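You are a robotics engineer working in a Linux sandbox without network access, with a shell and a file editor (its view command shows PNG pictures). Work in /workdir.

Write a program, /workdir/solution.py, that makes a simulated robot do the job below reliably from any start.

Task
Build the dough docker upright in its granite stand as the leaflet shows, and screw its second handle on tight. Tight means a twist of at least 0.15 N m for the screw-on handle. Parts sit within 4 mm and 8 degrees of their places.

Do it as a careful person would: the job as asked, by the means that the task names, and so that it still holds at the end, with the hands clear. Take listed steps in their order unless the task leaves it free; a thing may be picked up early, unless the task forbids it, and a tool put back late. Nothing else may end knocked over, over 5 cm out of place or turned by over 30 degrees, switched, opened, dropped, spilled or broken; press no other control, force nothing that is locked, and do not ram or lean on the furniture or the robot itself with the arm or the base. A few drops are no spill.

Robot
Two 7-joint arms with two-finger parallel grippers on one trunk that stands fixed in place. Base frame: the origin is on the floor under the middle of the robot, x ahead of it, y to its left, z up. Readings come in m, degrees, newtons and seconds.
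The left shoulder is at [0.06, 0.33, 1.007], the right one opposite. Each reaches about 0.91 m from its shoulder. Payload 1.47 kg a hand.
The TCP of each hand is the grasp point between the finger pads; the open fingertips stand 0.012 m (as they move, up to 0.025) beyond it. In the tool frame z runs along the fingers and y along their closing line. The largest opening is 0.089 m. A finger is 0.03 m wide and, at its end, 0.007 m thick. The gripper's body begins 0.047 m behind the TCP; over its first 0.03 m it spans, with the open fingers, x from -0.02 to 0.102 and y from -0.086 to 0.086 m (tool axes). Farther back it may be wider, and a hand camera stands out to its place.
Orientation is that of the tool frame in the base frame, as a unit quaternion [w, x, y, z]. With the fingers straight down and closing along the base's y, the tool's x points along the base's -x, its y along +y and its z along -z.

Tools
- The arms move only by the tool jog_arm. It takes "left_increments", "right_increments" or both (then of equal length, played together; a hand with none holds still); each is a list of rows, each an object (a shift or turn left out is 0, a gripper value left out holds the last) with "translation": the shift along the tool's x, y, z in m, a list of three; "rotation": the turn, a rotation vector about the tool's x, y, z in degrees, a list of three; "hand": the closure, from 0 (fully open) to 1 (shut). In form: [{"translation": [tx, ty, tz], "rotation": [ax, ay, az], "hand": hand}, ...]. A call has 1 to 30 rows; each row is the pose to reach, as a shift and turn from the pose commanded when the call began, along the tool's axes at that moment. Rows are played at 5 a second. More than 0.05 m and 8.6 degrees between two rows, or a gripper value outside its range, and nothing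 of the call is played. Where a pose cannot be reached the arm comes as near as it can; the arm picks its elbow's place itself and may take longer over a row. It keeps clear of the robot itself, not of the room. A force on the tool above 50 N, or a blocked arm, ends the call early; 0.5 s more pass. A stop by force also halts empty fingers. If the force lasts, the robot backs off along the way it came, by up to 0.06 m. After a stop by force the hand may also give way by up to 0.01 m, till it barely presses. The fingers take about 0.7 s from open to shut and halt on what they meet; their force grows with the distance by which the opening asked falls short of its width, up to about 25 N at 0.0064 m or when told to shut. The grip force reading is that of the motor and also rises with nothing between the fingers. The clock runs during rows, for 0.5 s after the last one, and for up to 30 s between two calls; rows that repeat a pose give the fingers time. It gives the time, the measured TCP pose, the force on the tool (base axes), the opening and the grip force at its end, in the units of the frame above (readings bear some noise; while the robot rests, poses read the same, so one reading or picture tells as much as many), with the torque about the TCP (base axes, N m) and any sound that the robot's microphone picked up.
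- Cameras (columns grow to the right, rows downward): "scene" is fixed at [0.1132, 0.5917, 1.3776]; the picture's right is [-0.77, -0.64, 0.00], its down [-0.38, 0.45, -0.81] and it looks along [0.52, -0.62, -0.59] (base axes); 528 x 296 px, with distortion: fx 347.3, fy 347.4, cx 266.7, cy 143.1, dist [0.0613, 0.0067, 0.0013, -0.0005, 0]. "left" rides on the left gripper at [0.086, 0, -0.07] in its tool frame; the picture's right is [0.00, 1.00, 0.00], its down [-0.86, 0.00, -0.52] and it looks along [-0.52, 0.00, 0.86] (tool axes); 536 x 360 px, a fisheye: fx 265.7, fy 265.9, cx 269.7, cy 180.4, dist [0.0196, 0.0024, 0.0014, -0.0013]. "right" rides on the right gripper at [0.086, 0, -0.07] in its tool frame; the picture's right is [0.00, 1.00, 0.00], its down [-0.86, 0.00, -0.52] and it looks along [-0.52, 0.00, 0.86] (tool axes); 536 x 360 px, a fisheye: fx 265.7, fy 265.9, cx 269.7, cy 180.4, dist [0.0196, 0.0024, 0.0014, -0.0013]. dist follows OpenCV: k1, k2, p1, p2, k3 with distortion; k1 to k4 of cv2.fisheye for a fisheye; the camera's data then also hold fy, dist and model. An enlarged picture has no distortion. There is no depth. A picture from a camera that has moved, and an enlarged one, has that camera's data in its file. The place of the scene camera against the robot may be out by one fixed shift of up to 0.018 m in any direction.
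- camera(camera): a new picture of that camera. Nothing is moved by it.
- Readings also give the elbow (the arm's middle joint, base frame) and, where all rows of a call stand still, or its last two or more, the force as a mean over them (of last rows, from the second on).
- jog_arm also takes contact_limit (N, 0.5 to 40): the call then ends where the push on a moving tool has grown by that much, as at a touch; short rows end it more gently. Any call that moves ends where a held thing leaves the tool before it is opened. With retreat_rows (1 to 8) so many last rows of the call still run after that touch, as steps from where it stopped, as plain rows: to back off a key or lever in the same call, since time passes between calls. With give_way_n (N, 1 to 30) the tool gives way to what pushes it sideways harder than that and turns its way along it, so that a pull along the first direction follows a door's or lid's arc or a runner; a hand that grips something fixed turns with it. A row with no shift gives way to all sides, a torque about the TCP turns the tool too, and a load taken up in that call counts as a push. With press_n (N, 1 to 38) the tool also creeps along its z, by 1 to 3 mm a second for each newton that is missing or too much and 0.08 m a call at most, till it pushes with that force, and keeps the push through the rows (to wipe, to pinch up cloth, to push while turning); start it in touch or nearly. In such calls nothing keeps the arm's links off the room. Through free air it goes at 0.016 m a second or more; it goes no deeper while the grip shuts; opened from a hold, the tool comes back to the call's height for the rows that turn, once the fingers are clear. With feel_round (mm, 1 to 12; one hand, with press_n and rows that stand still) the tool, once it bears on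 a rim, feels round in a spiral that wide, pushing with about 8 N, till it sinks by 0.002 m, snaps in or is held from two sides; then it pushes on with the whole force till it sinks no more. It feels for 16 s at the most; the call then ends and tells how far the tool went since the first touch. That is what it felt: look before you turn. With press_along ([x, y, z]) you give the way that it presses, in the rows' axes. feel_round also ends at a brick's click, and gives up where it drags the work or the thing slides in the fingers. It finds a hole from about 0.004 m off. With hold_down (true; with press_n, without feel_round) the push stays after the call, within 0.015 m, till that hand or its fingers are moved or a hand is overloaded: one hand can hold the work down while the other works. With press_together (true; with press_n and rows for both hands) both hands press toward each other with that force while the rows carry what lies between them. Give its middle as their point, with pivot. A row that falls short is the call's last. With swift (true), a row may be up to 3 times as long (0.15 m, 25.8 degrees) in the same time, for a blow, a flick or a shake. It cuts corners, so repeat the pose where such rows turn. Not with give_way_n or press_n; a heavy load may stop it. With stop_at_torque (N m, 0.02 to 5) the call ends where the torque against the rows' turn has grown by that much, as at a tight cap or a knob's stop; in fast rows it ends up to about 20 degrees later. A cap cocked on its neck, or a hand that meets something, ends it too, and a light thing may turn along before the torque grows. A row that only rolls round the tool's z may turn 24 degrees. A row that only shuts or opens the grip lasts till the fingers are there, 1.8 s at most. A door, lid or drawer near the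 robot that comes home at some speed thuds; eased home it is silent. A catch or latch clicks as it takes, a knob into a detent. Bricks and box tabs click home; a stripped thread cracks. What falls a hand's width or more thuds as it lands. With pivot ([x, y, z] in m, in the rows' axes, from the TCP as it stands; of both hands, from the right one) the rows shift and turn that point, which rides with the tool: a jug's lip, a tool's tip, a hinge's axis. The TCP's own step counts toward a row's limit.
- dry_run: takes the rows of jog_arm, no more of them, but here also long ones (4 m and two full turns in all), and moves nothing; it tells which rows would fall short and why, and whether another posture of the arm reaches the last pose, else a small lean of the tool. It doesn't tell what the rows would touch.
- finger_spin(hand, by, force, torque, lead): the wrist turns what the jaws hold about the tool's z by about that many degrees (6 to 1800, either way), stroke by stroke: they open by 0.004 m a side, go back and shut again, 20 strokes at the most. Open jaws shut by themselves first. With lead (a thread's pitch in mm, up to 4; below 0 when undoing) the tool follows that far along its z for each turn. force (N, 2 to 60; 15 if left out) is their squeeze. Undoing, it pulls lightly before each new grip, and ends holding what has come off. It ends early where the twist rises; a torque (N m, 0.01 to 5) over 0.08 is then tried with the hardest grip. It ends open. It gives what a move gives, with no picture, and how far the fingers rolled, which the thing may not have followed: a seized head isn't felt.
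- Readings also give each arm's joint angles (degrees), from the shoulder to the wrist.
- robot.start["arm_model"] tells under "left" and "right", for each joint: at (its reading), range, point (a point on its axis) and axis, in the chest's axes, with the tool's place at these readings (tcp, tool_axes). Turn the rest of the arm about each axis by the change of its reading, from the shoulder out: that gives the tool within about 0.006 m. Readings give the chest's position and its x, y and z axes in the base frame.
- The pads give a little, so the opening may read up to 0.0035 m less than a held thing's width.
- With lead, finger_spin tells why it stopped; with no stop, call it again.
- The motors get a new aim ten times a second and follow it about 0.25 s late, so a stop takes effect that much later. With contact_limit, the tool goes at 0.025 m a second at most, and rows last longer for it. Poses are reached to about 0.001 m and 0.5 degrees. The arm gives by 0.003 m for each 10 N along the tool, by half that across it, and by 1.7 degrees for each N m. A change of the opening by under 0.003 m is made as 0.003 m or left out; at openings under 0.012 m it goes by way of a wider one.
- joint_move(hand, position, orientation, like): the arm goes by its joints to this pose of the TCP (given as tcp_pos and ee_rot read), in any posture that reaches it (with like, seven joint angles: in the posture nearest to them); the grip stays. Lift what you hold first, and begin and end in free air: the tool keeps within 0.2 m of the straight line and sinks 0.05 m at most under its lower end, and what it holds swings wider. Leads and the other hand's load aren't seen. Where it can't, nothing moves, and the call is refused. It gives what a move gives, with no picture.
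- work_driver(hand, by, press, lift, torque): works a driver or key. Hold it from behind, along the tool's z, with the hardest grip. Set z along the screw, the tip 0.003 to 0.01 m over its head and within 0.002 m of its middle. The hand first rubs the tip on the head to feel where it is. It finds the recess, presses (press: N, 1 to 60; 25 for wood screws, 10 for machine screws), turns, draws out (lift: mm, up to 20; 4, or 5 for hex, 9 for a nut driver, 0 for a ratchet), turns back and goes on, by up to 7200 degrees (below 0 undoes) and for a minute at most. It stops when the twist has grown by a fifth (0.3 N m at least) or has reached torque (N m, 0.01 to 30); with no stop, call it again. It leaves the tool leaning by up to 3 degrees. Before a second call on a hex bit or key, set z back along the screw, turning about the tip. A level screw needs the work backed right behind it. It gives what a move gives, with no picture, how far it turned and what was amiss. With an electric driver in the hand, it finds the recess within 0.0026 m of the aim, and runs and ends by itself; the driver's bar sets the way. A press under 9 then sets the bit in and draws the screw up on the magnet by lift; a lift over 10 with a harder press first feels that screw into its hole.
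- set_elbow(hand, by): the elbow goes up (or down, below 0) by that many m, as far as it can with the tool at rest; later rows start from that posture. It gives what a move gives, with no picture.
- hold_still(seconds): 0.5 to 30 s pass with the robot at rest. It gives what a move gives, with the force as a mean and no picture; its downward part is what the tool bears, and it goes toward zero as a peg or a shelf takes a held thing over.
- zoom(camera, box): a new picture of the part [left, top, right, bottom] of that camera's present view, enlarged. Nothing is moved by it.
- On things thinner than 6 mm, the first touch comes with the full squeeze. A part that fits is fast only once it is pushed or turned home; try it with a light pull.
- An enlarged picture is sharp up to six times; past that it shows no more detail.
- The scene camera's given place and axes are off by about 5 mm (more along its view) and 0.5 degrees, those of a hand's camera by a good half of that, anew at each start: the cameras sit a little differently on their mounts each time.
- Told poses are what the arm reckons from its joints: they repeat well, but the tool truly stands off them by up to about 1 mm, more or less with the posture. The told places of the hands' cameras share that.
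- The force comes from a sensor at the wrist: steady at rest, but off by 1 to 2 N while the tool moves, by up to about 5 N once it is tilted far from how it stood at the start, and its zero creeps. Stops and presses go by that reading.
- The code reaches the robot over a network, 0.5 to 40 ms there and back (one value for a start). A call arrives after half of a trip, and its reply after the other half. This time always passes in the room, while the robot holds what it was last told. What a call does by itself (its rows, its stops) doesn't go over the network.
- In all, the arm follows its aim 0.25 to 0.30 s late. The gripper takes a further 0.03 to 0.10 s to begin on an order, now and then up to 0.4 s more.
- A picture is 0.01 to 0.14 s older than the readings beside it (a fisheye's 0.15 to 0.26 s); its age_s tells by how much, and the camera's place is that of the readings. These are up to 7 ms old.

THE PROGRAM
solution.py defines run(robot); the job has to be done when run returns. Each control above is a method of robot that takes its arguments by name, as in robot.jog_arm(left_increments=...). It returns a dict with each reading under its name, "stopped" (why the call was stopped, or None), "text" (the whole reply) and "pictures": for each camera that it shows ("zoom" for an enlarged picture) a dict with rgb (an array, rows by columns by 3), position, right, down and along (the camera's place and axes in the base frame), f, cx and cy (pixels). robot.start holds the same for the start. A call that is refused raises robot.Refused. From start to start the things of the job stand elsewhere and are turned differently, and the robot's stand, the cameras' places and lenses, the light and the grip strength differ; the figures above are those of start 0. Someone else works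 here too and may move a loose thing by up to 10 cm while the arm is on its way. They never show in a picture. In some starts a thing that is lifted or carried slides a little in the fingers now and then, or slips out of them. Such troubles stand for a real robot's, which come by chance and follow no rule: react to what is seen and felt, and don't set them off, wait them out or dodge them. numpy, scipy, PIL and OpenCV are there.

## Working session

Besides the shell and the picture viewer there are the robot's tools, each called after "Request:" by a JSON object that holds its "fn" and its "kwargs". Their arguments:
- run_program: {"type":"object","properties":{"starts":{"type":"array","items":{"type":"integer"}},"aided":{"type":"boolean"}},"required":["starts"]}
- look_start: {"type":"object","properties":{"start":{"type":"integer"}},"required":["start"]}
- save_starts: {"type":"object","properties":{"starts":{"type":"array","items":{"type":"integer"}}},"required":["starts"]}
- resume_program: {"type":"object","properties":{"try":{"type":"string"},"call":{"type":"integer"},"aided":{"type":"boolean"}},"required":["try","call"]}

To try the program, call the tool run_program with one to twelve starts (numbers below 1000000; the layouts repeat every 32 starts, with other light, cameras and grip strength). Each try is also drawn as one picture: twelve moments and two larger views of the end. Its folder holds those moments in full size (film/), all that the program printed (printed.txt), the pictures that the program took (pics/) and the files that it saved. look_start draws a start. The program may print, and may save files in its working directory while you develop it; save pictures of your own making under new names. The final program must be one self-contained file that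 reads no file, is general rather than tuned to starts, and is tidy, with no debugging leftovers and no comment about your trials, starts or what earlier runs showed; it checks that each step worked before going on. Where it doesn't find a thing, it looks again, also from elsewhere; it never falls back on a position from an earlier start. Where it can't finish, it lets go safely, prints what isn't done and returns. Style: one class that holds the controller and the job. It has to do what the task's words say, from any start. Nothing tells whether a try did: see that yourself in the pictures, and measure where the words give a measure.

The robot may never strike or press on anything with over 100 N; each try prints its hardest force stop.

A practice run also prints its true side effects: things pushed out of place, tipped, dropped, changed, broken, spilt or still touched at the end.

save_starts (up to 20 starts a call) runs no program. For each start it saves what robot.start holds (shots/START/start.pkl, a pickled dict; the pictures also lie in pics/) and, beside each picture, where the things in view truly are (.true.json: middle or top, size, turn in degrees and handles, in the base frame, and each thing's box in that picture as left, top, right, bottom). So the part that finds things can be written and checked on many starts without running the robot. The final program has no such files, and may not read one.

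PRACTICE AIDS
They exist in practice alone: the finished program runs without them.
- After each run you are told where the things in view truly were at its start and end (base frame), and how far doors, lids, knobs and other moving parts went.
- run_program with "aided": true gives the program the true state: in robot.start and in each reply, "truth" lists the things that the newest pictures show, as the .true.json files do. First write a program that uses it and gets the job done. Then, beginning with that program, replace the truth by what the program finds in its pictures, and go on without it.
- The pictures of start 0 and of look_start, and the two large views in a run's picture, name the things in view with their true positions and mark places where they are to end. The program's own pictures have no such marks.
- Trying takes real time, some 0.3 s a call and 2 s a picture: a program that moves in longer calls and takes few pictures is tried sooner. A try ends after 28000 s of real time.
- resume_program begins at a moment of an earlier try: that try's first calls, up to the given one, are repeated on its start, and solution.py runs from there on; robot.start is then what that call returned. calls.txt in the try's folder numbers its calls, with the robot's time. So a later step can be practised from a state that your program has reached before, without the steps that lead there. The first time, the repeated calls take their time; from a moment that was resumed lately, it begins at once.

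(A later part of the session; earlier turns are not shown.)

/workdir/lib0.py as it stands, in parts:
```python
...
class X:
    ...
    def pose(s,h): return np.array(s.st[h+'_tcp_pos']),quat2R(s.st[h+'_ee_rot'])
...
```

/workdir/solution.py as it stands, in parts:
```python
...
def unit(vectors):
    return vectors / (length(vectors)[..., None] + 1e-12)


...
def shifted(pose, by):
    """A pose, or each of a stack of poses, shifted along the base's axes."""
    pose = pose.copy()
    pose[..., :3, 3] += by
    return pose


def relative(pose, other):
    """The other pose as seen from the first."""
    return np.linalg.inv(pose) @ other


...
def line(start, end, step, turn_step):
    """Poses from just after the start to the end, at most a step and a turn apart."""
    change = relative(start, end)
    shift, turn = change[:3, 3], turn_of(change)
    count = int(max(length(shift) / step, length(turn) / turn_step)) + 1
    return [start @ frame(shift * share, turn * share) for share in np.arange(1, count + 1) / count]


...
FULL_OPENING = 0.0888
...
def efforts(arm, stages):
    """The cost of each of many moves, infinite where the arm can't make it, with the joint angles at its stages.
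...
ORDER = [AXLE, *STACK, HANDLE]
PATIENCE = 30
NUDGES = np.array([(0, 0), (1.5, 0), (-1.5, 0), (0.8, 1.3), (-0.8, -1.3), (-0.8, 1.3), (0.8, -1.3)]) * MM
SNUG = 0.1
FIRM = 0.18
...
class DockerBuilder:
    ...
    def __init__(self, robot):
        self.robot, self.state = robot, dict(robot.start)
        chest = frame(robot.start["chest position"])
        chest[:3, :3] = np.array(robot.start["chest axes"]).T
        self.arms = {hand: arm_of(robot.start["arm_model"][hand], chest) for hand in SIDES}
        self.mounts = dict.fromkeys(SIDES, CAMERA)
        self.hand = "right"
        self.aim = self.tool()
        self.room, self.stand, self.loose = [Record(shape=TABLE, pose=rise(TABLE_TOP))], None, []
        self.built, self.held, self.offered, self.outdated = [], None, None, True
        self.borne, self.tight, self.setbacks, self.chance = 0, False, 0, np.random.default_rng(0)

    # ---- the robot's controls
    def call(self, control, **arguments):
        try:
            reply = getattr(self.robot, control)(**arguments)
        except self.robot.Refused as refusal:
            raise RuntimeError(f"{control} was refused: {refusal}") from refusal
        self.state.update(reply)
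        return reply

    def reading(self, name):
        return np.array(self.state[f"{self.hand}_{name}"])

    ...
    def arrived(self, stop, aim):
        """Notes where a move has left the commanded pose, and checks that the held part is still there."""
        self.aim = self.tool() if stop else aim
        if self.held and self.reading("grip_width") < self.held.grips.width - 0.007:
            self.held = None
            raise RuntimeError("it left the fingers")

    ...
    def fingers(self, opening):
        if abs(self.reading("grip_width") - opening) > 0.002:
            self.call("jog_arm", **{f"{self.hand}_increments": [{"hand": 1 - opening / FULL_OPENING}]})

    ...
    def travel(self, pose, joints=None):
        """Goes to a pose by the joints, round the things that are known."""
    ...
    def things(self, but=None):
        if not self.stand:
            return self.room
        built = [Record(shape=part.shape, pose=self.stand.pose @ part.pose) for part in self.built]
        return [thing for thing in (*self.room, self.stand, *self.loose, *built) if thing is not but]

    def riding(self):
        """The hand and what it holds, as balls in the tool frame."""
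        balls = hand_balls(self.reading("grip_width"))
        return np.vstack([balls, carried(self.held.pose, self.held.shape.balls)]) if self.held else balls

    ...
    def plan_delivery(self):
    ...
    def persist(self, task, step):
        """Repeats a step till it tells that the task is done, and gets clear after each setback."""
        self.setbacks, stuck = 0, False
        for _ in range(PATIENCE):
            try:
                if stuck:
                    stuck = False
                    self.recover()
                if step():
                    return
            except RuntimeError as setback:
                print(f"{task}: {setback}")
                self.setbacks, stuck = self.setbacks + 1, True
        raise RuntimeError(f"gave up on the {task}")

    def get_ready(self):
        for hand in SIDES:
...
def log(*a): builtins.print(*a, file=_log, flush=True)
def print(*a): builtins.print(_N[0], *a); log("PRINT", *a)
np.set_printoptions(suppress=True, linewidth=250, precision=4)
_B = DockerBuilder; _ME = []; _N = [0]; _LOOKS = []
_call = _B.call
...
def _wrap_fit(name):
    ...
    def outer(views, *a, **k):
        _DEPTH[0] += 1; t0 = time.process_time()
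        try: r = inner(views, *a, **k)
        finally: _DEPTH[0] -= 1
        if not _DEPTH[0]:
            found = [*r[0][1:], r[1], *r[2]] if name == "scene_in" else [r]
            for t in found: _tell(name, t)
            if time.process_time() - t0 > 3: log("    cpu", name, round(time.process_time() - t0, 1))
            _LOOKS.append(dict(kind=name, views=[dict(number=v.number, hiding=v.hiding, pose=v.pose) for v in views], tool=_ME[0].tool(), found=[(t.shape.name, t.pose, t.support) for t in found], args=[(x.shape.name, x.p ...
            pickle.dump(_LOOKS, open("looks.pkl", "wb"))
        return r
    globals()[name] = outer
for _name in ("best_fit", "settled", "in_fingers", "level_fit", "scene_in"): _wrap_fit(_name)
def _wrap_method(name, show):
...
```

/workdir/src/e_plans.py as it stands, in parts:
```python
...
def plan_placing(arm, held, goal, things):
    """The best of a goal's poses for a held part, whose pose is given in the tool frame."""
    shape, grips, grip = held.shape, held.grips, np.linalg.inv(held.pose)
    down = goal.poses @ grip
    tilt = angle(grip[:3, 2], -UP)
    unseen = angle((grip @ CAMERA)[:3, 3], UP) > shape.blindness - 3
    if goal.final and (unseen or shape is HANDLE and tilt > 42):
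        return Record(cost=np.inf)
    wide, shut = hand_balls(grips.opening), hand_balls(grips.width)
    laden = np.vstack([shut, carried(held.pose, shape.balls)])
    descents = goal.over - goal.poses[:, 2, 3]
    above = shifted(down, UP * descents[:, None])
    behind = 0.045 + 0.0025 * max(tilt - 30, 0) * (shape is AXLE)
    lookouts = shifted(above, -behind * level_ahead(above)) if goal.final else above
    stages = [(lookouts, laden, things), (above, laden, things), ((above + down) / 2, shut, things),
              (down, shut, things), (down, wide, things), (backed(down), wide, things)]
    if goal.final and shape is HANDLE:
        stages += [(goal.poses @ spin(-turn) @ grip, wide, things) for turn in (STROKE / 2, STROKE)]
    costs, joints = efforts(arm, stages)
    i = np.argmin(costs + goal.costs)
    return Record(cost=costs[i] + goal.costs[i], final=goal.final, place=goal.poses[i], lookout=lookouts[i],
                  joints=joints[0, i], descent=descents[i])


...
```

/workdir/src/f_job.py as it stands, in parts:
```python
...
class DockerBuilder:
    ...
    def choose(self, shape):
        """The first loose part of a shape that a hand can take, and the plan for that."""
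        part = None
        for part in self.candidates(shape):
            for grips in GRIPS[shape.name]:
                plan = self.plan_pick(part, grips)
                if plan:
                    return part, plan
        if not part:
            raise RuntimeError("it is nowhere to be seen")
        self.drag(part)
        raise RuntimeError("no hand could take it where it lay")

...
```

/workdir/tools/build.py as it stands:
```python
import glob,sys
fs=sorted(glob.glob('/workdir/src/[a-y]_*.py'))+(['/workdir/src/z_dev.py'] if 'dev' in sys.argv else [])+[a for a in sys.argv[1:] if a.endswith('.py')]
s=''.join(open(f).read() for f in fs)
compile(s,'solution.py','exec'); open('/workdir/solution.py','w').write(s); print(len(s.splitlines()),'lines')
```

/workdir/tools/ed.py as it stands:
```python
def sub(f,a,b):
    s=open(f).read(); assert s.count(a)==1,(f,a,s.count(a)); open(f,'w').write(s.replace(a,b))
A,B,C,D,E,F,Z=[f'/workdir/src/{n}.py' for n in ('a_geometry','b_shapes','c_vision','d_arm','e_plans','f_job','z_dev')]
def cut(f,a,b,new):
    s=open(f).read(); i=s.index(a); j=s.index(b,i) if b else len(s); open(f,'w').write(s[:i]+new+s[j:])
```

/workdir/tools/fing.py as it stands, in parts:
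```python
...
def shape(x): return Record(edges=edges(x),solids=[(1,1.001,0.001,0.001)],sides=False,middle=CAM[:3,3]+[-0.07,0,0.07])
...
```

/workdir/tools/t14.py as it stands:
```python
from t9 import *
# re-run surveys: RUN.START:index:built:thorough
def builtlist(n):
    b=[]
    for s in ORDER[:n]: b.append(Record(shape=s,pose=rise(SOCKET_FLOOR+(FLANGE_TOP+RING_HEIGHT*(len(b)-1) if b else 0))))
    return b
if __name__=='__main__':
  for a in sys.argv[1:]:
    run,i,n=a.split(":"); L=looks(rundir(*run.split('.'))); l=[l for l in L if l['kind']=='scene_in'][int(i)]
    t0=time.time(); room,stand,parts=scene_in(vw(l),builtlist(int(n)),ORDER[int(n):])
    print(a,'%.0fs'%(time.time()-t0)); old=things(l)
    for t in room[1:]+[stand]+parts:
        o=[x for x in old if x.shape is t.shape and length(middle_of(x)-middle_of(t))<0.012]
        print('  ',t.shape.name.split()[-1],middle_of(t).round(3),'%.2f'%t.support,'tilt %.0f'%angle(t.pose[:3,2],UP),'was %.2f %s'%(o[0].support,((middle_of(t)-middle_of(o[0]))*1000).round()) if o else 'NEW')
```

```bash
cd /workdir/tools; python - <<'E'
from ed import *
sub(E,"> shape.blindness - 3","> shape.blindness - 12")
sub(F,"PATIENCE = 30\n","PATIENCE = 30\nSEARCHES = 4\n")
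sub(F,"""        self.borne, self.tight, self.setbacks, self.chance = 0, False, 0, np.random.default_rng(0)
""","""        self.borne, self.tight, self.setbacks, self.misses = 0, False, 0, 0
        self.chance = np.random.default_rng(0)
""")
sub(F,"""        if not part:
            raise""","""        if not part:
            self.misses += 1
            raise""")
sub(F,"self.setbacks, stuck = 0, False","self.setbacks, self.misses, stuck = 0, 0, False")
sub(F,"""                self.setbacks, stuck = self.setbacks + 1, True
""","""                self.setbacks, stuck = self.setbacks + 1, True
            if self.misses == SEARCHES:
                break
""")
sub(Z,'"level_fit", "scene_in"): _wrap_fit(_name)','"level_fit", "scene_in", "find"): _wrap_fit(_name)')
sub(Z,'if name == "scene_in" else [r]','if name == "scene_in" else r if name == "find" else [r]')
sub(Z,"""def print(*a): builtins.print(_N[0], *a); log("PRINT", *a)""","""def print(*a):
    log("PRINT", *a)
    if "Not done" in a[0]: builtins.print(_N[0], *a)""")
E
cat > ../out/drop.py <<'E'
SEARCHES = 2
PATIENCE = 20
_deliver = _B.deliver; _DROPPED = set(); _RNG = []
def _dropping(self):
    if not _RNG: _RNG.append(np.random.default_rng(int(abs(self.robot.start["left_tcp_pos"][0]) * 1e6) + int(self.stand.pose[0, 3] * 1e5)))
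    rng, n = _RNG[0], len(self.built)
    plan = self.plan_delivery() if n not in _DROPPED else None
    if plan and plan.final:
        _DROPPED.add(n)
        if rng.random() < {0: 0.3, 14: 0.7, 15: 0.7}.get(n, 0.45):
            way = self.reading("tcp_pos") - plan.lookout[:3, 3]; way[2] = 0; way = unit(way)
            for far in (rng.uniform(0.07, 0.22), 0.1, 0.07):
                start = shifted(plan.lookout, far * way); end = shifted(plan.lookout, (far - 0.07) * way)
                c, j = efforts(self.arms[self.hand], [(p[None], self.riding(), self.things()) for p in (start, end)])
                if np.isfinite(c[0]):
                    self.travel(start, j[0, 0])
                    rows = [{"translation": relative(start, p)[:3, 3].tolist(), "hand": max(0, 1 - (self.held.grips.width + 0.03) / FULL_OPENING)} for p in line(start, end, 0.024, 8)]
                    self.call("jog_arm", **{f"{self.hand}_increments": rows}); self.fingers(0)
                    log("DROPPED", self.held.shape.name, self.reading("tcp_pos"), "stand", self.stand.pose[:3, 3])
                    self.arrived(None, end)
    _deliver(self)
_B.deliver = _dropping
E
python build.py dev /workdir/out/drop.py; cd ..; python -c "
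import ast,sys
import solution" ; rm -f log.txt; cd tools; (python t14.py 20.1:0:0 20.9:0:0 > ../out/a.txt &  python t14.py 20.2:0:0 20.14:0:0 > ../out/b.txt; wait); cat ../out/a.txt ../out/b.txt | awk '/^20/ || /NEW/ || /\[.*[3-9]\.[] ].*$/' | grep -v "was ....* \[ *-*[012]\. *-*[012]\. *-*[012]\.\]"; wc -l ../out/a.txt ../out/b.txt
```

```text
1572 lines
20.1:0:0 42s
20.9:0:0 42s
20.2:0:0 40s
   spacer [ 0.419 -0.465  0.745] 0.84 tilt 22 was 0.75 [-3. -1. -6.]
   wheel [0.554 0.402 0.747] 0.75 tilt 19 was 0.65 [-1.  1. -3.]
20.14:0:0 42s
   spacer [ 0.476 -0.544  0.745] 0.83 tilt 32 was 0.81 [-1. -2. -5.]
   spacer [ 0.68  -0.599  0.746] 0.64 tilt 31 was 0.65 [ 1. -3. -5.]
   axle [ 0.792 -0.572  0.782] 0.72 tilt 1 was 0.73 [-1.  4.  4.]
  46 ../out/a.txt
  46 ../out/b.txt
  92 total
```

Request:
{"fn": "run_program", "kwargs": {"starts": [32,33,34,35,36,37,38,39,41,42,45,46], "aided": true}}

```text
start 32: the program ran to its end; ended at 1508 s after 794 calls; force stops 0; side effects: none; picture: runs/021_start32/film.png
truly, at the start (base frame, m): granite stand middle [0.675, -0.051, 0.761], turned -86.0 degrees; docker axle middle [0.751, -0.55, 0.853], turned -85.0 degrees; spiked wheel middle [0.483, 0.24, 0.752], turned -150.0 degrees; red spacer middle [0.532, -0.293, 0.752], turned -134.0 degrees; spiked wheel middle [0.566, 0.241, 0.752], turned -178.0 degrees; red spacer middle [0.63, -0.279, 0.749], turned 176.0 degrees; spiked wheel middle [0.535, 0.326, 0.752], turned -92.0 degrees; red spacer middle [0.651, -0.335, 0.752], turned 122.0 degrees; spiked wheel middle [0.632, 0.114, 0.752], turned -18.0 degrees; red spacer middle [0.639, -0.495, 0.752], turned -32.0 degrees; spiked wheel middle [0.694, 0.228, 0.752], turned 126.0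 degrees; red spacer middle [0.483, -0.55, 0.75], turned -75.0 degrees; spiked wheel middle [0.649, 0.323, 0.752], turned -95.0 degrees; red spacer middle [0.489, -0.445, 0.752], turned -21.0 degrees; spiked wheel middle [0.778, 0.225, 0.752], turned 170.0 degrees; steel collar middle [0.645, -0.403, 0.752], turned 79.0 degrees
truly, at the end (base frame, m): granite stand middle [0.675, -0.051, 0.761], turned -86.0 degrees; docker axle middle [0.675, -0.051, 0.853], turned 0.0 degrees; spiked wheel middle [0.675, -0.051, 0.934], turned 92.0 degrees; spiked wheel middle [0.675, -0.052, 0.827], turned 59.0 degrees; spiked wheel middle [0.674, -0.051, 0.863], turned -60.0 degrees; spiked wheel middle [0.675, -0.052, 0.899], turned 31.0 degrees; spiked wheel middle [0.675, -0.051, 0.845], turned 96.0 degrees; red spacer middle [0.675, -0.052, 0.925], turned -28.0 degrees; spiked wheel middle [0.675, -0.051, 0.881], turned 152.0 degrees; red spacer middle [0.675, -0.052, 0.907], turned 86.0 degrees; spiked wheel middle [0.675, -0.051, 0.916], turned 122.0 degrees; steel collar middle [0.675, -0.051, 0.943], turned -96.0 degrees; screw-on handle middle [0.675, -0.051, 0.985], turned -135.0 degrees; parts board middle [0.624, -0.419, 0.759], turned -92.0 degrees; parts board middle [0.632, 0.235, 0.744], turned -92.0 degrees

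start 33: the program ran to its end; ended at 1413 s after 753 calls; force stops 0; side effects: none; picture: runs/021_start33/film.png
truly, at the start (base frame, m): granite stand middle [0.642, 0.01, 0.761], turned 27.0 degrees; docker axle middle [0.725, -0.256, 0.853], turned 148.0 degrees; spiked wheel middle [0.455, 0.217, 0.752], turned 129.0 degrees; red spacer middle [0.605, -0.303, 0.752], turned -101.0 degrees; spiked wheel middle [0.49, 0.315, 0.752], turned -90.0 degrees; red spacer middle [0.449, -0.309, 0.752], turned 28.0 degrees; spiked wheel middle [0.424, 0.406, 0.751], turned -20.0 degrees; red spacer middle [0.506, -0.4, 0.752], turned -63.0 degrees; spiked wheel middle [0.55, 0.207, 0.752], turned -57.0 degrees; red spacer middle [0.591, -0.451, 0.75], turned 97.0 degrees; spiked wheel middle [0.566, 0.309, 0.752], turned 167.0 degrees; red spacer middle [0.634, -0.205, 0.752], turned -120.0 degrees; spiked wheel middle [0.524, 0.434, 0.752], turned 49.0 degrees; red spacer middle [0.595, -0.4, 0.752], turned 44.0 degrees; spiked wheel middle [0.67, 0.377, 0.752], turned -32.0 degrees; steel collar middle [0.433, -0.395, 0.752], turned -134.0 degrees
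truly, at the end (base frame, m): granite stand middle [0.642, 0.01, 0.761], turned 27.0 degrees; docker axle middle [0.642, 0.01, 0.853], turned -156.0 degrees; spiked wheel middle [0.642, 0.01, 0.899], turned -157.0 degrees; red spacer middle [0.642, 0.01, 0.872], turned -56.0 degrees; spiked wheel middle [0.642, 0.01, 0.881], turned 174.0 degrees; red spacer middle [0.642, 0.01, 0.907], turned 52.0 degrees; spiked wheel middle [0.642, 0.01, 0.934], turned -7.0 degrees; red spacer middle [0.642, 0.01, 0.89], turned 53.0 degrees; spiked wheel middle [0.642, 0.01, 0.845], turned 20.0 degrees; red spacer middle [0.642, 0.01, 0.925], turned 113.0 degrees; spiked wheel middle [0.642, 0.009, 0.863], turned -128.0 degrees; spiked wheel middle [0.642, 0.01, 0.916], turned 143.0 degrees; spiked wheel middle [0.642, 0.009, 0.827], turned -129.0 degrees; steel collar middle [0.642, 0.01, 0.943], turned 32.0 degrees; screw-on handle middle [0.642, 0.01, 0.985], turned 172.0 degrees; parts board middle [0.59, -0.315, 0.759], turned -90.0 degrees

start 34: the program ran to its end; ended at 2631 s after 1330 calls; force stops 0; side effects: none; picture: runs/021_start34/film.png
truly, at the start (base frame, m): granite stand middle [0.596, -0.088, 0.761], turned 72.0 degrees; docker axle middle [0.776, -0.398, 0.845], turned -115.0 degrees; spiked wheel middle [0.44, 0.187, 0.752], turned -57.0 degrees; red spacer middle [0.544, -0.368, 0.752], turned -178.0 degrees; spiked wheel middle [0.444, 0.294, 0.752], turned -30.0 degrees; red spacer middle [0.637, -0.352, 0.752], turned -36.0 degrees; spiked wheel middle [0.451, 0.394, 0.752], turned 138.0 degrees; red spacer middle [0.423, -0.466, 0.75], turned -82.0 degrees; spiked wheel middle [0.545, 0.185, 0.752], turned -179.0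 degrees; red spacer middle [0.471, -0.383, 0.752], turned 171.0 degrees; spiked wheel middle [0.546, 0.267, 0.752], turned 21.0 degrees; red spacer middle [0.552, -0.247, 0.752], turned -51.0 degrees; spiked wheel middle [0.556, 0.401, 0.752], turned 11.0 degrees; red spacer middle [0.522, -0.466, 0.752], turned 45.0 degrees; spiked wheel middle [0.719, 0.222, 0.752], turned -130.0 degrees; steel collar middle [0.47, -0.239, 0.752], turned 4.0 degrees
truly, at the end (base frame, m): granite stand middle [0.596, -0.088, 0.761], turned 72.0 degrees; docker axle middle [0.596, -0.088, 0.853], turned -111.0 degrees; spiked wheel middle [0.595, -0.088, 0.845], turned -23.0 degrees; spiked wheel middle [0.596, -0.088, 0.916], turned -20.0 degrees; spiked wheel middle [0.596, -0.088, 0.934], turned 39.0 degrees; spiked wheel middle [0.596, -0.088, 0.827], turned 95.0 degrees; spiked wheel middle [0.596, -0.089, 0.863], turned 164.0 degrees; spiked wheel middle [0.596, -0.088, 0.899], turned -164.0 degrees; spiked wheel middle [0.596, -0.088, 0.881], turned -103.0 degrees; steel collar middle [0.596, -0.088, 0.943], turned 93.0 degrees; screw-on handle middle [0.596, -0.088, 0.985], turned -96.0 degrees; parts board middle [0.59, -0.365, 0.759], turned -90.0 degrees; parts board middle [0.572, 0.268, 0.744], turned -92.0 degrees

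start 35: the program ran to its end; ended at 1882 s after 897 calls; force stops 0; side effects: docker wheel on the floor; docker wheel on the floor; picture: runs/021_start35/film.png
truly, at the start (base frame, m): granite stand middle [0.705, -0.113, 0.761], turned -120.0 degrees; docker axle middle [0.893, -0.352, 0.845], turned 176.0 degrees; spiked wheel middle [0.525, 0.153, 0.751], turned -76.0 degrees; red spacer middle [0.552, -0.465, 0.752], turned 117.0 degrees; spiked wheel middle [0.621, 0.307, 0.752], turned -131.0 degrees; red spacer middle [0.538, -0.403, 0.752], turned 33.0 degrees; spiked wheel middle [0.525, 0.333, 0.751], turned -50.0 degrees; red spacer middle [0.678, -0.541, 0.752], turned -117.0 degrees; spiked wheel middle [0.702, 0.097, 0.752], turned -79.0 degrees; red spacer middle [0.689, -0.279, 0.75], turned -70.0 degrees; spiked wheel middle [0.733, 0.198, 0.752], turned 13.0 degrees; red spacer middle [0.641, -0.371, 0.752], turned 83.0 degrees; spiked wheel middle [0.747, 0.312, 0.752], turned 3.0 degrees; red spacer middle [0.634, -0.468, 0.752], turned -169.0 degrees; spiked wheel middle [0.828, 0.17, 0.752], turned -165.0 degrees; steel collar middle [0.545, -0.55, 0.751], turned -173.0 degrees
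truly, at the end (base frame, m): granite stand middle [0.705, -0.113, 0.761], turned -120.0 degrees; docker axle middle [0.705, -0.113, 0.853], turned -122.0 degrees; spiked wheel middle [0.319, 0.046, 0.004], turned -7.0 degrees; red spacer middle [0.706, -0.113, 0.908], turned -161.0 degrees; spiked wheel middle [-0.978, 2.762, 0.004], turned 89.0 degrees; red spacer middle [0.705, -0.113, 0.872], turned -17.0 degrees; spiked wheel middle [0.705, -0.113, 0.899], turned -61.0 degrees; red spacer middle [0.706, -0.113, 0.89], turned -132.0 degrees; spiked wheel middle [0.705, -0.113, 0.863], turned -89.0 degrees; red spacer middle [0.705, -0.113, 0.854], turned 174.0 degrees; spiked wheel middle [0.705, -0.113, 0.827], turned 60.0 degrees; red spacer middle [0.706, -0.114, 0.836], turned 32.0 degrees; spiked wheel middle [0.705, -0.113, 0.845], turned 64.0 degrees; red spacer middle [0.596, -0.304, 0.752], turned -86.0 degrees; spiked wheel middle [0.705, -0.113, 0.881], turned 151.0 degrees; steel collar middle [0.545, -0.55, 0.751], turned -173.0 degrees
896 Not done (gave up on the spiked wheel). Still to go on: spiked wheel, red spacer, spiked wheel, steel collar, screw-on handle.
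896 Not done: the screw-on handle isn't screwed down tight.

start 36: the program ran to its end; ended at 1491 s after 727 calls; force stops 0; side effects: none; picture: runs/021_start36/film.png
truly, at the start (base frame, m): granite stand middle [0.562, 0.048, 0.761], turned 54.0 degrees; docker axle middle [0.771, -0.251, 0.845], turned -42.0 degrees; spiked wheel middle [0.557, 0.397, 0.752], turned -4.0 degrees; red spacer middle [0.453, -0.178, 0.752], turned -11.0 degrees; spiked wheel middle [0.477, 0.353, 0.752], turned -2.0 degrees; red spacer middle [0.437, -0.265, 0.752], turned 135.0 degrees; spiked wheel middle [0.452, 0.489, 0.752], turned 87.0 degrees; red spacer middle [0.614, -0.394, 0.752], turned 174.0 degrees; spiked wheel middle [0.565, 0.272, 0.752], turned -5.0 degrees; red spacer middle [0.492, -0.401, 0.75], turned 82.0 degrees; spiked wheel middle [0.64, 0.361, 0.752], turned 117.0 degrees; red spacer middle [0.637, -0.23, 0.752], turned 3.0 degrees; spiked wheel middle [0.527, 0.47, 0.752], turned -173.0 degrees; red spacer middle [0.488, -0.295, 0.752], turned 82.0 degrees; spiked wheel middle [0.697, 0.227, 0.75], turned 45.0 degrees; steel collar middle [0.599, -0.345, 0.752], turned 10.0 degrees
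truly, at the end (base frame, m): granite stand middle [0.562, 0.048, 0.761], turned 54.0 degrees; docker axle middle [0.562, 0.048, 0.853], turned -36.0 degrees; spiked wheel middle [0.562, 0.048, 0.881], turned 149.0 degrees; red spacer middle [0.562, 0.048, 0.908], turned -158.0 degrees; spiked wheel middle [0.562, 0.048, 0.863], turned 56.0 degrees; red spacer middle [0.562, 0.048, 0.89], turned 162.0 degrees; spiked wheel middle [0.561, 0.048, 0.917], turned -35.0 degrees; red spacer middle [0.562, 0.048, 0.872], turned 165.0 degrees; spiked wheel middle [0.561, 0.048, 0.827], turned -95.0 degrees; red spacer middle [0.562, 0.048, 0.926], turned -118.0 degrees; spiked wheel middle [0.562, 0.048, 0.845], turned 37.0 degrees; red spacer middle [0.563, 0.048, 0.854], turned -42.0 degrees; spiked wheel middle [0.562, 0.048, 0.899], turned -125.0 degrees; red spacer middle [0.563, 0.048, 0.836], turned 33.0 degrees; steel collar middle [0.599, -0.345, 0.752], turned 10.0 degrees; screw-on handle middle [0.68, -0.391, 0.761], turned -90.0 degrees
726 Not done (gave up on the spiked wheel). Still to go on: spiked wheel, steel collar, screw-on handle.
726 Not done: the screw-on handle isn't screwed down tight.

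start 37: the program ran to its end; ended at 1534 s after 768 calls; force stops 0; side effects: docker wheel on the floor; docker spacer on the floor; picture: runs/021_start37/film.png
truly, at the start (base frame, m): granite stand middle [0.628, 0.057, 0.761], turned -56.0 degrees; docker axle middle [0.71, -0.196, 0.853], turned 98.0 degrees; spiked wheel middle [0.513, 0.236, 0.751], turned 92.0 degrees; red spacer middle [0.497, -0.344, 0.752], turned -93.0 degrees; spiked wheel middle [0.495, 0.362, 0.752], turned -112.0 degrees; red spacer middle [0.601, -0.208, 0.752], turned -28.0 degrees; spiked wheel middle [0.572, 0.483, 0.752], turned -26.0 degrees; red spacer middle [0.502, -0.389, 0.752], turned 93.0 degrees; spiked wheel middle [0.631, 0.255, 0.752], turned -110.0 degrees; red spacer middle [0.638, -0.399, 0.752], turned -54.0 degrees; spiked wheel middle [0.608, 0.392, 0.752], turned 63.0 degrees; red spacer middle [0.52, -0.134, 0.75], turned 125.0 degrees; spiked wheel middle [0.692, 0.479, 0.752], turned 142.0 degrees; red spacer middle [0.676, -0.297, 0.752], turned -72.0 degrees; spiked wheel middle [0.733, 0.342, 0.752], turned -144.0 degrees; steel collar middle [0.655, -0.226, 0.752], turned 78.0 degrees
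truly, at the end (base frame, m): granite stand middle [0.628, 0.057, 0.761], turned -56.0 degrees; docker axle middle [0.628, 0.057, 0.853], turned -57.0 degrees; spiked wheel middle [0.233, 0.291, 0.004], turned -176.0 degrees; spiked wheel middle [0.628, 0.057, 0.881], turned 124.0 degrees; red spacer middle [0.628, 0.057, 0.872], turned 67.0 degrees; spiked wheel middle [0.628, 0.057, 0.863], turned -180.0 degrees; red spacer middle [0.628, 0.058, 0.908], turned 137.0 degrees; spiked wheel middle [0.628, 0.058, 0.845], turned -91.0 degrees; red spacer middle [0.629, 0.057, 0.836], turned 58.0 degrees; spiked wheel middle [0.628, 0.058, 0.827], turned -24.0 degrees; red spacer middle [0.629, 0.057, 0.89], turned 124.0 degrees; spiked wheel middle [0.628, 0.057, 0.917], turned -57.0 degrees; red spacer middle [0.628, 0.058, 0.854], turned 11.0 degrees; spiked wheel middle [0.628, 0.057, 0.899], turned -85.0 degrees; steel collar middle [0.655, -0.226, 0.752], turned 78.0 degrees; screw-on handle middle [0.782, -0.304, 0.761], turned 0.0 degrees
767 Not done (gave up on the red spacer). Still to go on: red spacer, spiked wheel, steel collar, screw-on handle.
767 Not done: the screw-on handle isn't screwed down tight.

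start 38: the program ran to its end; ended at 1799 s after 914 calls; force stops 0; side effects: none; picture: runs/021_start38/film.png
truly, at the start (base frame, m): granite stand middle [0.587, 0.05, 0.761], turned 127.0 degrees; docker axle middle [0.656, -0.522, 0.821], turned -85.0 degrees; spiked wheel middle [0.387, 0.189, 0.752], turned 176.0 degrees; red spacer middle [0.476, -0.243, 0.752], turned 4.0 degrees; spiked wheel middle [0.423, 0.276, 0.752], turned 31.0 degrees; red spacer middle [0.55, -0.291, 0.752], turned -137.0 degrees; spiked wheel middle [0.418, 0.433, 0.752], turned -58.0 degrees; red spacer middle [0.523, -0.182, 0.75], turned 58.0 degrees; spiked wheel middle [0.527, 0.21, 0.752], turned -137.0 degrees; red spacer middle [0.573, -0.438, 0.752], turned -36.0 degrees; spiked wheel middle [0.54, 0.315, 0.752], turned -90.0 degrees; red spacer middle [0.601, -0.297, 0.752], turned 173.0 degrees; spiked wheel middle [0.561, 0.385, 0.752], turned 2.0 degrees; red spacer middle [0.508, -0.355, 0.752], turned -50.0 degrees; spiked wheel middle [0.656, 0.325, 0.752], turned 180.0 degrees; steel collar middle [0.371, -0.319, 0.75], turned -141.0 degrees
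truly, at the end (base frame, m): granite stand middle [0.587, 0.05, 0.761], turned 127.0 degrees; docker axle middle [0.587, 0.05, 0.853], turned 37.0 degrees; spiked wheel middle [0.587, 0.05, 0.899], turned 96.0 degrees; red spacer middle [0.586, 0.05, 0.836], turned 120.0 degrees; spiked wheel middle [0.588, 0.05, 0.863], turned 2.0 degrees; red spacer middle [0.587, 0.05, 0.907], turned -123.0 degrees; spiked wheel middle [0.587, 0.05, 0.881], turned -53.0 degrees; red spacer middle [0.588, 0.05, 0.872], turned -53.0 degrees; spiked wheel middle [0.587, 0.051, 0.845], turned 110.0 degrees; red spacer middle [0.587, 0.05, 0.854], turned 95.0 degrees; spiked wheel middle [0.587, 0.05, 0.827], turned 160.0 degrees; red spacer middle [0.587, 0.051, 0.925], turned 136.0 degrees; spiked wheel middle [0.586, 0.05, 0.934], turned -143.0 degrees; red spacer middle [0.588, 0.051, 0.89], turned 69.0 degrees; spiked wheel middle [0.587, 0.05, 0.916], turned -24.0 degrees; steel collar middle [0.62, -0.256, 0.764], turned 63.0 degrees
913 Not done (gave up on the steel collar). Still to go on: steel collar, screw-on handle.
913 Not done: the screw-on handle isn't screwed down tight.

start 39: the program ran to its end; ended at 1651 s after 810 calls; force stops 0; side effects: none; picture: runs/021_start39/film.png
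truly, at the start (base frame, m): granite stand middle [0.532, 0.075, 0.761], turned 90.0 degrees; docker axle middle [0.644, -0.143, 0.853], turned -45.0 degrees; spiked wheel middle [0.386, 0.246, 0.752], turned -177.0 degrees; red spacer middle [0.382, -0.271, 0.752], turned 143.0 degrees; spiked wheel middle [0.403, 0.356, 0.752], turned -122.0 degrees; red spacer middle [0.518, -0.187, 0.752], turned -16.0 degrees; spiked wheel middle [0.376, 0.478, 0.751], turned 104.0 degrees; red spacer middle [0.584, -0.163, 0.752], turned -34.0 degrees; spiked wheel middle [0.521, 0.23, 0.751], turned -44.0 degrees; red spacer middle [0.577, -0.251, 0.752], turned -4.0 degrees; spiked wheel middle [0.544, 0.332, 0.752], turned -134.0 degrees; red spacer middle [0.438, -0.341, 0.752], turned -180.0 degrees; spiked wheel middle [0.523, 0.481, 0.752], turned 3.0 degrees; red spacer middle [0.376, -0.189, 0.752], turned 87.0 degrees; spiked wheel middle [0.641, 0.318, 0.752], turned 151.0 degrees; steel collar middle [0.494, -0.402, 0.744], turned 151.0 degrees
truly, at the end (base frame, m): granite stand middle [0.532, 0.075, 0.761], turned 90.0 degrees; docker axle middle [0.532, 0.075, 0.853], turned -88.0 degrees; spiked wheel middle [0.176, 0.017, 0.05], turned -134.0 degrees; red spacer middle [0.532, 0.076, 0.908], turned 114.0 degrees; spiked wheel middle [0.532, 0.075, 0.899], turned 121.0 degrees; red spacer middle [0.533, 0.076, 0.926], turned 119.0 degrees; spiked wheel middle [0.532, 0.076, 0.917], turned -89.0 degrees; red spacer middle [0.532, 0.076, 0.872], turned -81.0 degrees; spiked wheel middle [0.532, 0.075, 0.863], turned 31.0 degrees; red spacer middle [0.533, 0.076, 0.854], turned 110.0 degrees; spiked wheel middle [0.533, 0.076, 0.827], turned -62.0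 degrees; red spacer middle [0.533, 0.076, 0.836], turned 141.0 degrees; spiked wheel middle [0.532, 0.076, 0.881], turned 63.0 degrees; red spacer middle [0.532, 0.076, 0.89], turned 102.0 degrees; spiked wheel middle [0.533, 0.076, 0.845], turned -157.0 degrees; steel collar middle [0.494, -0.402, 0.744], turned 151.0 degrees
809 Not done (gave up on the spiked wheel). Still to go on: spiked wheel, steel collar, screw-on handle.
809 Not done: the screw-on handle isn't screwed down tight.

start 41: the program ran to its end; ended at 1548 s after 760 calls; force stops 0; side effects: docker wheel on the floor; picture: runs/021_start41/film.png
truly, at the start (base frame, m): granite stand middle [0.688, 0.095, 0.761], turned 144.0 degrees; docker axle middle [0.801, -0.009, 0.758], turned -85.0 degrees; spiked wheel middle [0.596, 0.249, 0.752], turned -180.0 degrees; red spacer middle [0.584, -0.215, 0.752], turned 56.0 degrees; spiked wheel middle [0.528, 0.354, 0.752], turned 92.0 degrees; red spacer middle [0.736, -0.313, 0.752], turned -27.0 degrees; spiked wheel middle [0.55, 0.462, 0.752], turned 129.0 degrees; red spacer middle [0.586, -0.292, 0.752], turned 160.0 degrees; spiked wheel middle [0.708, 0.275, 0.752], turned -97.0 degrees; red spacer middle [0.523, -0.207, 0.75], turned 57.0 degrees; spiked wheel middle [0.673, 0.351, 0.752], turned -93.0 degrees; red spacer middle [0.649, -0.323, 0.752], turned -113.0 degrees; spiked wheel middle [0.706, 0.47, 0.752], turned 177.0 degrees; red spacer middle [0.727, -0.255, 0.752], turned 43.0 degrees; spiked wheel middle [0.786, 0.445, 0.752], turned -141.0 degrees; steel collar middle [0.688, -0.4, 0.751], turned -100.0 degrees
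truly, at the end (base frame, m): granite stand middle [0.688, 0.095, 0.761], turned 144.0 degrees; docker axle middle [0.688, 0.095, 0.853], turned -126.0 degrees; spiked wheel middle [0.689, 0.095, 0.845], turned 80.0 degrees; red spacer middle [0.689, 0.095, 0.872], turned 81.0 degrees; spiked wheel middle [0.688, 0.095, 0.899], turned 144.0 degrees; red spacer middle [0.688, 0.095, 0.854], turned 28.0 degrees; spiked wheel middle [0.688, 0.095, 0.917], turned 175.0 degrees; red spacer middle [0.689, 0.095, 0.926], turned 129.0 degrees; spiked wheel middle [0.689, 0.095, 0.827], turned -64.0 degrees; red spacer middle [0.688, 0.095, 0.89], turned 86.0 degrees; spiked wheel middle [0.341, -0.49, 0.004], turned 162.0 degrees; red spacer middle [0.688, 0.095, 0.836], turned -136.0 degrees; spiked wheel middle [0.688, 0.095, 0.863], turned 112.0 degrees; red spacer middle [0.688, 0.095, 0.908], turned 129.0 degrees; spiked wheel middle [0.688, 0.095, 0.881], turned 85.0 degrees; steel collar middle [0.688, -0.4, 0.751], turned -100.0 degrees
759 Not done (gave up on the spiked wheel). Still to go on: spiked wheel, steel collar, screw-on handle.
759 Not done: the screw-on handle isn't screwed down tight.

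start 42: the program ran to its end; ended at 1470 s after 775 calls; force stops 0; side effects: none; picture: runs/021_start42/film.png
truly, at the start (base frame, m): granite stand middle [0.607, -0.047, 0.761], turned 30.0 degrees; docker axle middle [0.687, -0.521, 0.82], turned 90.0 degrees; spiked wheel middle [0.485, 0.244, 0.752], turned -91.0 degrees; red spacer middle [0.587, -0.453, 0.75], turned 160.0 degrees; spiked wheel middle [0.432, 0.332, 0.752], turned 60.0 degrees; red spacer middle [0.552, -0.182, 0.751], turned 132.0 degrees; spiked wheel middle [0.556, 0.417, 0.752], turned 125.0 degrees; red spacer middle [0.437, -0.399, 0.752], turned 119.0 degrees; spiked wheel middle [0.609, 0.24, 0.752], turned -149.0 degrees; red spacer middle [0.509, -0.403, 0.752], turned -173.0 degrees; spiked wheel middle [0.6, 0.327, 0.752], turned -110.0 degrees; red spacer middle [0.636, -0.245, 0.752], turned -12.0 degrees; spiked wheel middle [0.651, 0.417, 0.752], turned -82.0 degrees; red spacer middle [0.624, -0.349, 0.752], turned -132.0 degrees; spiked wheel middle [0.698, 0.329, 0.752], turned 64.0 degrees; steel collar middle [0.433, -0.335, 0.752], turned -169.0 degrees
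truly, at the end (base frame, m): granite stand middle [0.607, -0.047, 0.761], turned 29.0 degrees; docker axle middle [0.607, -0.047, 0.853], turned -64.0 degrees; spiked wheel middle [0.607, -0.047, 0.916], turned -64.0 degrees; spiked wheel middle [0.607, -0.047, 0.934], turned 117.0 degrees; spiked wheel middle [0.607, -0.047, 0.881], turned 149.0 degrees; red spacer middle [0.607, -0.047, 0.925], turned -157.0 degrees; spiked wheel middle [0.607, -0.047, 0.827], turned -129.0 degrees; spiked wheel middle [0.607, -0.047, 0.899], turned 115.0 degrees; spiked wheel middle [0.607, -0.047, 0.863], turned -63.0 degrees; spiked wheel middle [0.607, -0.047, 0.845], turned -33.0 degrees; steel collar middle [0.607, -0.047, 0.943], turned -53.0 degrees; screw-on handle middle [0.607, -0.047, 0.985], turned 71.0 degrees; parts board middle [0.586, 0.33, 0.744], turned -91.0 degrees; parts board middle [0.59, -0.315, 0.759], turned -90.0 degrees

start 45: the program ran to its end; ended at 3665 s after 1674 calls; force stops 1, the hardest at 50 N; side effects: none; picture: runs/021_start45/film.png
truly, at the start (base frame, m): granite stand middle [0.641, -0.038, 0.761], turned 93.0 degrees; docker axle middle [0.799, -0.307, 0.845], turned 119.0 degrees; spiked wheel middle [0.424, 0.19, 0.751], turned -90.0 degrees; red spacer middle [0.643, -0.35, 0.752], turned 75.0 degrees; spiked wheel middle [0.428, 0.333, 0.752], turned 1.0 degrees; red spacer middle [0.422, -0.179, 0.744], turned 127.0 degrees; spiked wheel middle [0.439, 0.416, 0.752], turned 1.0 degrees; red spacer middle [0.558, -0.204, 0.751], turned -168.0 degrees; spiked wheel middle [0.544, 0.2, 0.752], turned -52.0 degrees; red spacer middle [0.615, -0.198, 0.75], turned 66.0 degrees; spiked wheel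 middle [0.561, 0.358, 0.752], turned 179.0 degrees; red spacer middle [0.476, -0.246, 0.752], turned 18.0 degrees; spiked wheel middle [0.622, 0.443, 0.752], turned 83.0 degrees; red spacer middle [0.622, -0.301, 0.752], turned 177.0 degrees; spiked wheel middle [0.715, 0.372, 0.752], turned 34.0 degrees; steel collar middle [0.453, -0.418, 0.752], turned -98.0 degrees
truly, at the end (base frame, m): granite stand middle [0.641, -0.038, 0.761], turned 93.0 degrees; docker axle middle [0.641, -0.038, 0.853], turned 94.0 degrees; spiked wheel middle [0.641, -0.038, 0.917], turned -27.0 degrees; red spacer middle [0.641, -0.038, 0.926], turned 77.0 degrees; spiked wheel middle [0.178, -0.053, 0.05], turned 51.0 degrees; red spacer middle [0.642, -0.037, 0.872], turned -29.0 degrees; spiked wheel middle [0.641, -0.038, 0.899], turned 33.0 degrees; red spacer middle [0.642, -0.038, 0.854], turned 119.0 degrees; spiked wheel middle [0.641, -0.038, 0.881], turned 153.0 degrees; red spacer middle [0.641, -0.038, 0.89], turned 49.0 degrees; spiked wheel middle [0.641, -0.038, 0.845], turned -149.0 degrees; red spacer middle [0.641, -0.038, 0.836], turned 0.0 degrees; spiked wheel middle [0.642, -0.038, 0.863], turned 94.0 degrees; red spacer middle [0.641, -0.038, 0.908], turned -93.0 degrees; spiked wheel middle [0.642, -0.037, 0.827], turned -57.0 degrees; steel collar middle [0.453, -0.418, 0.752], turned -98.0 degrees
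1673 Not done (gave up on the spiked wheel). Still to go on: spiked wheel, steel collar, screw-on handle.
1673 Not done: the screw-on handle isn't screwed down tight.

start 46: the program ran to its end; ended at 1712 s after 907 calls; force stops 0; side effects: none; picture: runs/021_start46/film.png
truly, at the start (base frame, m): granite stand middle [0.644, -0.178, 0.761], turned -125.0 degrees; docker axle middle [0.793, -0.575, 0.853], turned 81.0 degrees; spiked wheel middle [0.53, 0.057, 0.752], turned -88.0 degrees; red spacer middle [0.545, -0.325, 0.749], turned 40.0 degrees; spiked wheel middle [0.544, 0.147, 0.752], turned -142.0 degrees; red spacer middle [0.539, -0.403, 0.752], turned -154.0 degrees; spiked wheel middle [0.48, 0.249, 0.752], turned 68.0 degrees; red spacer middle [0.643, -0.452, 0.752], turned -128.0 degrees; spiked wheel middle [0.631, 0.043, 0.752], turned -31.0 degrees; red spacer middle [0.478, -0.543, 0.752], turned -25.0 degrees; spiked wheel middle [0.681, 0.14, 0.752], turned 137.0 degrees; red spacer middle [0.68, -0.598, 0.751], turned -7.0 degrees; spiked wheel middle [0.65, 0.237, 0.752], turned -154.0 degrees; red spacer middle [0.574, -0.475, 0.752], turned -66.0 degrees; spiked wheel middle [0.781, 0.171, 0.752], turned 142.0 degrees; steel collar middle [0.562, -0.593, 0.752], turned 137.0 degrees
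truly, at the end (base frame, m): granite stand middle [0.644, -0.178, 0.761], turned -125.0 degrees; docker axle middle [0.644, -0.178, 0.853], turned 141.0 degrees; spiked wheel middle [0.644, -0.178, 0.863], turned -160.0 degrees; spiked wheel middle [0.644, -0.178, 0.881], turned 143.0 degrees; spiked wheel middle [0.644, -0.178, 0.899], turned 20.0 degrees; spiked wheel middle [0.645, -0.178, 0.845], turned -102.0 degrees; spiked wheel middle [0.644, -0.178, 0.827], turned 79.0 degrees; red spacer middle [0.644, -0.178, 0.925], turned 121.0 degrees; spiked wheel middle [0.644, -0.178, 0.916], turned 136.0 degrees; spiked wheel middle [0.644, -0.178, 0.934], turned -69.0 degrees; steel collar middle [0.644, -0.179, 0.943], turned -135.0 degrees; screw-on handle middle [0.644, -0.178, 0.985], turned -174.0 degrees; parts board middle [0.64, -0.465, 0.759], turned -90.0 degrees
```

```bash
cd /workdir; cat > tools/ev.py <<'E'
import sys,glob,re
# compact event list per start
short={'it left the fingers':'slip',"it isn't where it was seen":'notseen','it is nowhere to be seen':'NOWHERE',"the fingers didn't close on it":'noclose','no hand could take it where it lay':'drag',"it didn't go in":'noin',"it can't be lined up with its place":'noline','it has gone from its place':'gone',"the thread didn't take":'nothread',"it isn't in its place":'NOTPLACED','the fingers met something on the way to it':'met'}
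for d in sorted(glob.glob(f'/workdir/runs/{int(sys.argv[1]):03d}_start*'),key=lambda d:int(d.split('start')[-1])):
    out=[];n=0;dr=False
    for l in open(d+'/log.txt'):
        if l[0].isdigit(): n=l.split()[0]
        if l.startswith('DROPPED'): dr=True
        if l.startswith('PRINT') and 'Not done' not in l:
            a,b=l[6:].strip().split(': ',1); b=short.get(b,b)
            out.append(f"{n}{a.split()[-1][0].upper()}:{'D' if dr else b}"); dr=False
        if 'twist' in l and 'tight True' in l: out.append('TIGHT'+l.split()[3])
        if 'Traceback' in l: out.append('CRASH')
    print(d.split('start')[-1],' '.join(out))
E
python tools/ev.py 21
```

```text
32 111W:D 258S:D 371S:notseen 399S:gone 455S:drag 535C:D 636H:D TIGHT0.59
33 178S:D 280W:D 362W:D 420S:D 476W:noclose 535C:D TIGHT0.80
34 69W:D 127S:D 186W:D 307S:noclose 388S:D 444W:slip 481W:noline 506S:D 565W:D 624S:D 681W:D 824W:drag 1024C:slip 1060C:D 1095C:slip 1173H:D TIGHT0.85
35 60W:gone 139W:D 247S:D 307W:D 387W:D 420W:noclose 462W:noclose 527S:D 711W:NOWHERE 896W:NOWHERE
36 47A:D 164W:noclose 245W:D 325W:D 384S:D 609W:NOWHERE 726W:NOWHERE
37 44A:slip 81A:noline 85A:noline 149W:D 273W:D 331S:D 433W:D 492S:D 551W:D 602S:notseen 685S:NOWHERE 767S:NOWHERE
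38 69W:D 196W:D 256S:D 313W:D 419S:D 480W:D 560W:D 619C:D 722C:NOWHERE 808C:no free way for the arm 913C:NOWHERE
39 90S:D 190W:noclose 295S:D 355W:D 416S:D 475W:D 533S:D 578W:notseen 700W:NOWHERE 809W:NOWHERE
41 45A:joint_move was refused: it found no way there; nothing moved 47A:joint_move was refused: it found no way there; nothing moved 97S:D 177S:D 233W:D 315W:D 376S:D 433W:noclose 545W:notseen 649W:NOWHERE 759W:NOWHERE
42 134S:D 191W:slip 293S:D 375S:D 445S:notseen 491S:drag 554W:D TIGHT0.64
45 34A:notseen 113S:D 173W:D 230S:D 333W:D 393S:D 500W:D 533W:slip 566W:noclose 624S:D 671W:notseen 872W:no free way for the arm 1035W:no free way for the arm 1134W:joint_move was refused: it found no way there; nothing moved 1338W:NOWHERE 1496W:no free way for the arm 1673W:NOWHERE
46 46A:D 82A:noline 86A:noline 131A:noline 135A:noline 198W:slip 255S:slip 357W:D 462S:D 567W:noline 593S:D 672C:slip 708C:D TIGHT0.51
```

```bash
cd /workdir; grep -n "DROPPED" runs/021_start36/log.txt; awk '/^384 /,/^609 /' runs/021_start36/log.txt | grep "scene_in spiked\|find \|settled spiked\|PRINT" | cut -c1-130 | head -70; ls runs/021_start36 runs/021_start36/film
```

```text
82:DROPPED axle [ 0.5763 -0.0337  0.987 ] stand [0.5628 0.0471 0.74  ]
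403:DROPPED spiked wheel [0.535  0.2096 0.9968] stand [0.5624 0.0478 0.74  ]
530:DROPPED spiked wheel [0.5388 0.0811 0.9975] stand [0.5624 0.0478 0.74  ]
623:DROPPED red spacer [ 0.48   -0.1143  1.0023] stand [0.5619 0.0479 0.74  ]
PRINT red spacer: it left the fingers
    scene_in spiked wheel [0.5262 0.4705 0.7498] sup 0.63 tilt 2.4 hd 8.2 ERR [-0.8 -0.5 -2.2] T0 Y-171.0
    scene_in spiked wheel [0.4524 0.4878 0.7526] sup 0.57 tilt 1.4 hd -1.4 ERR [ 0.4 -1.2  0.6] T0 Y87.0
    settled spiked wheel [0.5263 0.4704 0.7525] sup 0.88 tilt 0.0 hd 9.1 ERR [-0.7 -0.6  0.5] T0 Y-171.0
    settled spiked wheel [0.5267 0.4705 0.7525] sup 0.88 tilt 0.0 hd 9.1 ERR [-0.3 -0.5  0.5] T0 Y-171.0
    settled spiked wheel [0.4517 0.4889 0.7525] sup 0.87 tilt 0.0 hd -2.7 ERR [-0.3 -0.1  0.5] T0 Y87.0
    settled spiked wheel [0.452  0.4894 0.7525] sup 0.83 tilt 0.0 hd -2.6 ERR [-0.   0.4  0.5] T0 Y87.0
    find spiked wheel [0.6265 0.002  0.7619] sup 0.46 tilt 48.3 hd -0.8 ERR [ 65.5 -46.  -65.1] T0 Y-95.0
    find spiked wheel [0.6302 0.0458 0.804 ] sup 0.35 tilt 46.0 hd 1.4 ERR [ 69.2  -2.2 -23. ] T0 Y-95.0
    cpu find 5.3
    settled spiked wheel [ 0.6171 -0.0066  0.7674] sup 0.19 tilt 67.6 hd -10.9 ERR [ 56.1 -54.6 -59.6] T0 Y-95.0
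    settled spiked wheel [0.6461 0.0529 0.8041] sup 0.20 tilt 69.5 hd 12.2 ERR [ 85.1   4.9 -22.9] T0 Y-95.0
    cpu find 5.4
    find spiked wheel [0.4082 0.146  0.7684] sup 0.37 tilt 71.0 hd -150.7 ERR [-152.8   98.   -58.6] T0 Y-95.0
    cpu find 5.2
    settled spiked wheel [0.386  0.1218 0.7676] sup 0.21 tilt 85.6 hd 127.1 ERR [-175.    73.8  -59.4] T0 Y-95.0
    find spiked wheel [0.5075 0.0389 0.7874] sup 0.35 tilt 19.3 hd -139.7 ERR [-53.5  -9.1 -39.6] T0 Y-95.0
    cpu find 6.1
    settled spiked wheel [0.4976 0.0258 0.7865] sup 0.17 tilt 36.3 hd -140.5 ERR [-63.4 -22.2 -40.5] T0 Y-95.0
    cpu find 5.1
    find spiked wheel [0.5209 0.1173 0.7435] sup 0.31 tilt 7.5 hd -6.4 ERR [-40.1  69.3 -83.5] T0 Y-95.0
    find spiked wheel [0.3853 0.1391 0.7692] sup 0.31 tilt 79.8 hd 119.5 ERR [-175.7   91.1  -57.8] T0 Y-95.0
    cpu find 5.8
    settled spiked wheel [0.5296 0.1019 0.7865] sup 0.16 tilt 0.0 hd 7.8 ERR [-31.4  53.9 -40.5] T0 Y-95.0
    settled spiked wheel [0.3627 0.1509 0.7682] sup 0.16 tilt 98.7 hd 60.3 ERR [-198.3  102.9  -58.8] T0 Y-95.0
    find spiked wheel [0.4082 0.2817 0.7696] sup 0.49 tilt 82.0 hd -148.0 ERR [-152.8  233.7  -57.4] T0 Y-95.0
    cpu find 6.1
    settled spiked wheel [0.4167 0.2691 0.7676] sup 0.22 tilt 103.6 hd -21.4 ERR [-144.3  221.1  -59.4] T0 Y-95.0
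    find spiked wheel [0.7166 0.2313 0.7449] sup 0.34 tilt 37.1 hd 101.3 ERR [155.6 183.3 -82.1] T0 Y-95.0
    cpu find 5.4
    settled spiked wheel [0.729  0.2343 0.7531] sup 0.17 tilt 18.5 hd 120.5 ERR [168.  186.3 -73.9] T0 Y-95.0
    cpu find 5.7
    find spiked wheel [ 0.5822 -0.0126  0.7887] sup 0.34 tilt 24.6 hd -152.4 ERR [ 21.2 -60.6 -38.3] T0 Y-95.0
    find spiked wheel [0.6095 0.2262 0.7622] sup 0.33 tilt 51.8 hd 118.9 ERR [ 48.5 178.2 -64.8] T0 Y-95.0
    cpu find 5.0
    settled spiked wheel [ 0.5988 -0.0033  0.7886] sup 0.23 tilt 41.7 hd -143.3 ERR [ 37.8 -51.3 -38.4] T0 Y-95.0
    settled spiked wheel [0.6054 0.2353 0.7532] sup 0.16 tilt 18.5 hd 106.5 ERR [ 44.4 187.3 -73.8] T0 Y-95.0
    find spiked wheel [ 0.3904 -0.1229  0.7618] sup 0.36 tilt 44.6 hd 163.1 ERR [-170.6 -170.9  -65.2] T0 Y-95.0
    find spiked wheel [ 0.5236 -0.0103  0.7449] sup 0.31 tilt 23.1 hd 38.7 ERR [-37.4 -58.3 -82.1] T0 Y-95.0
    cpu find 5.3
    settled spiked wheel [ 0.3764 -0.1271  0.7662] sup 0.20 tilt 61.6 hd 147.9 ERR [-184.6 -175.1  -60.8] T0 Y-95.0
    settled spiked wheel [0.53   0.0044 0.7865] sup 0.13 tilt 0.0 hd 19.4 ERR [-31.  -43.6 -40.5] T0 Y-95.0
    find spiked wheel [0.5039 0.0425 0.7867] sup 0.32 tilt 22.4 hd -127.2 ERR [-57.1  -5.5 -40.3] T0 Y-95.0
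    cpu find 5.7
runs/021_start36:
calls.txt
clock.txt
film
film.png
log.txt
looks.pkl
pics
printed.txt
solution.py

runs/021_start36/film:
00_0s.png
01_63s.png
02_92s.png
03_169s.png
04_239s.png
05_329s.png
06_447s.png
07_627s.png
08_887s.png
09_1155s.png
10_1284s.png
11_1491s.png
```

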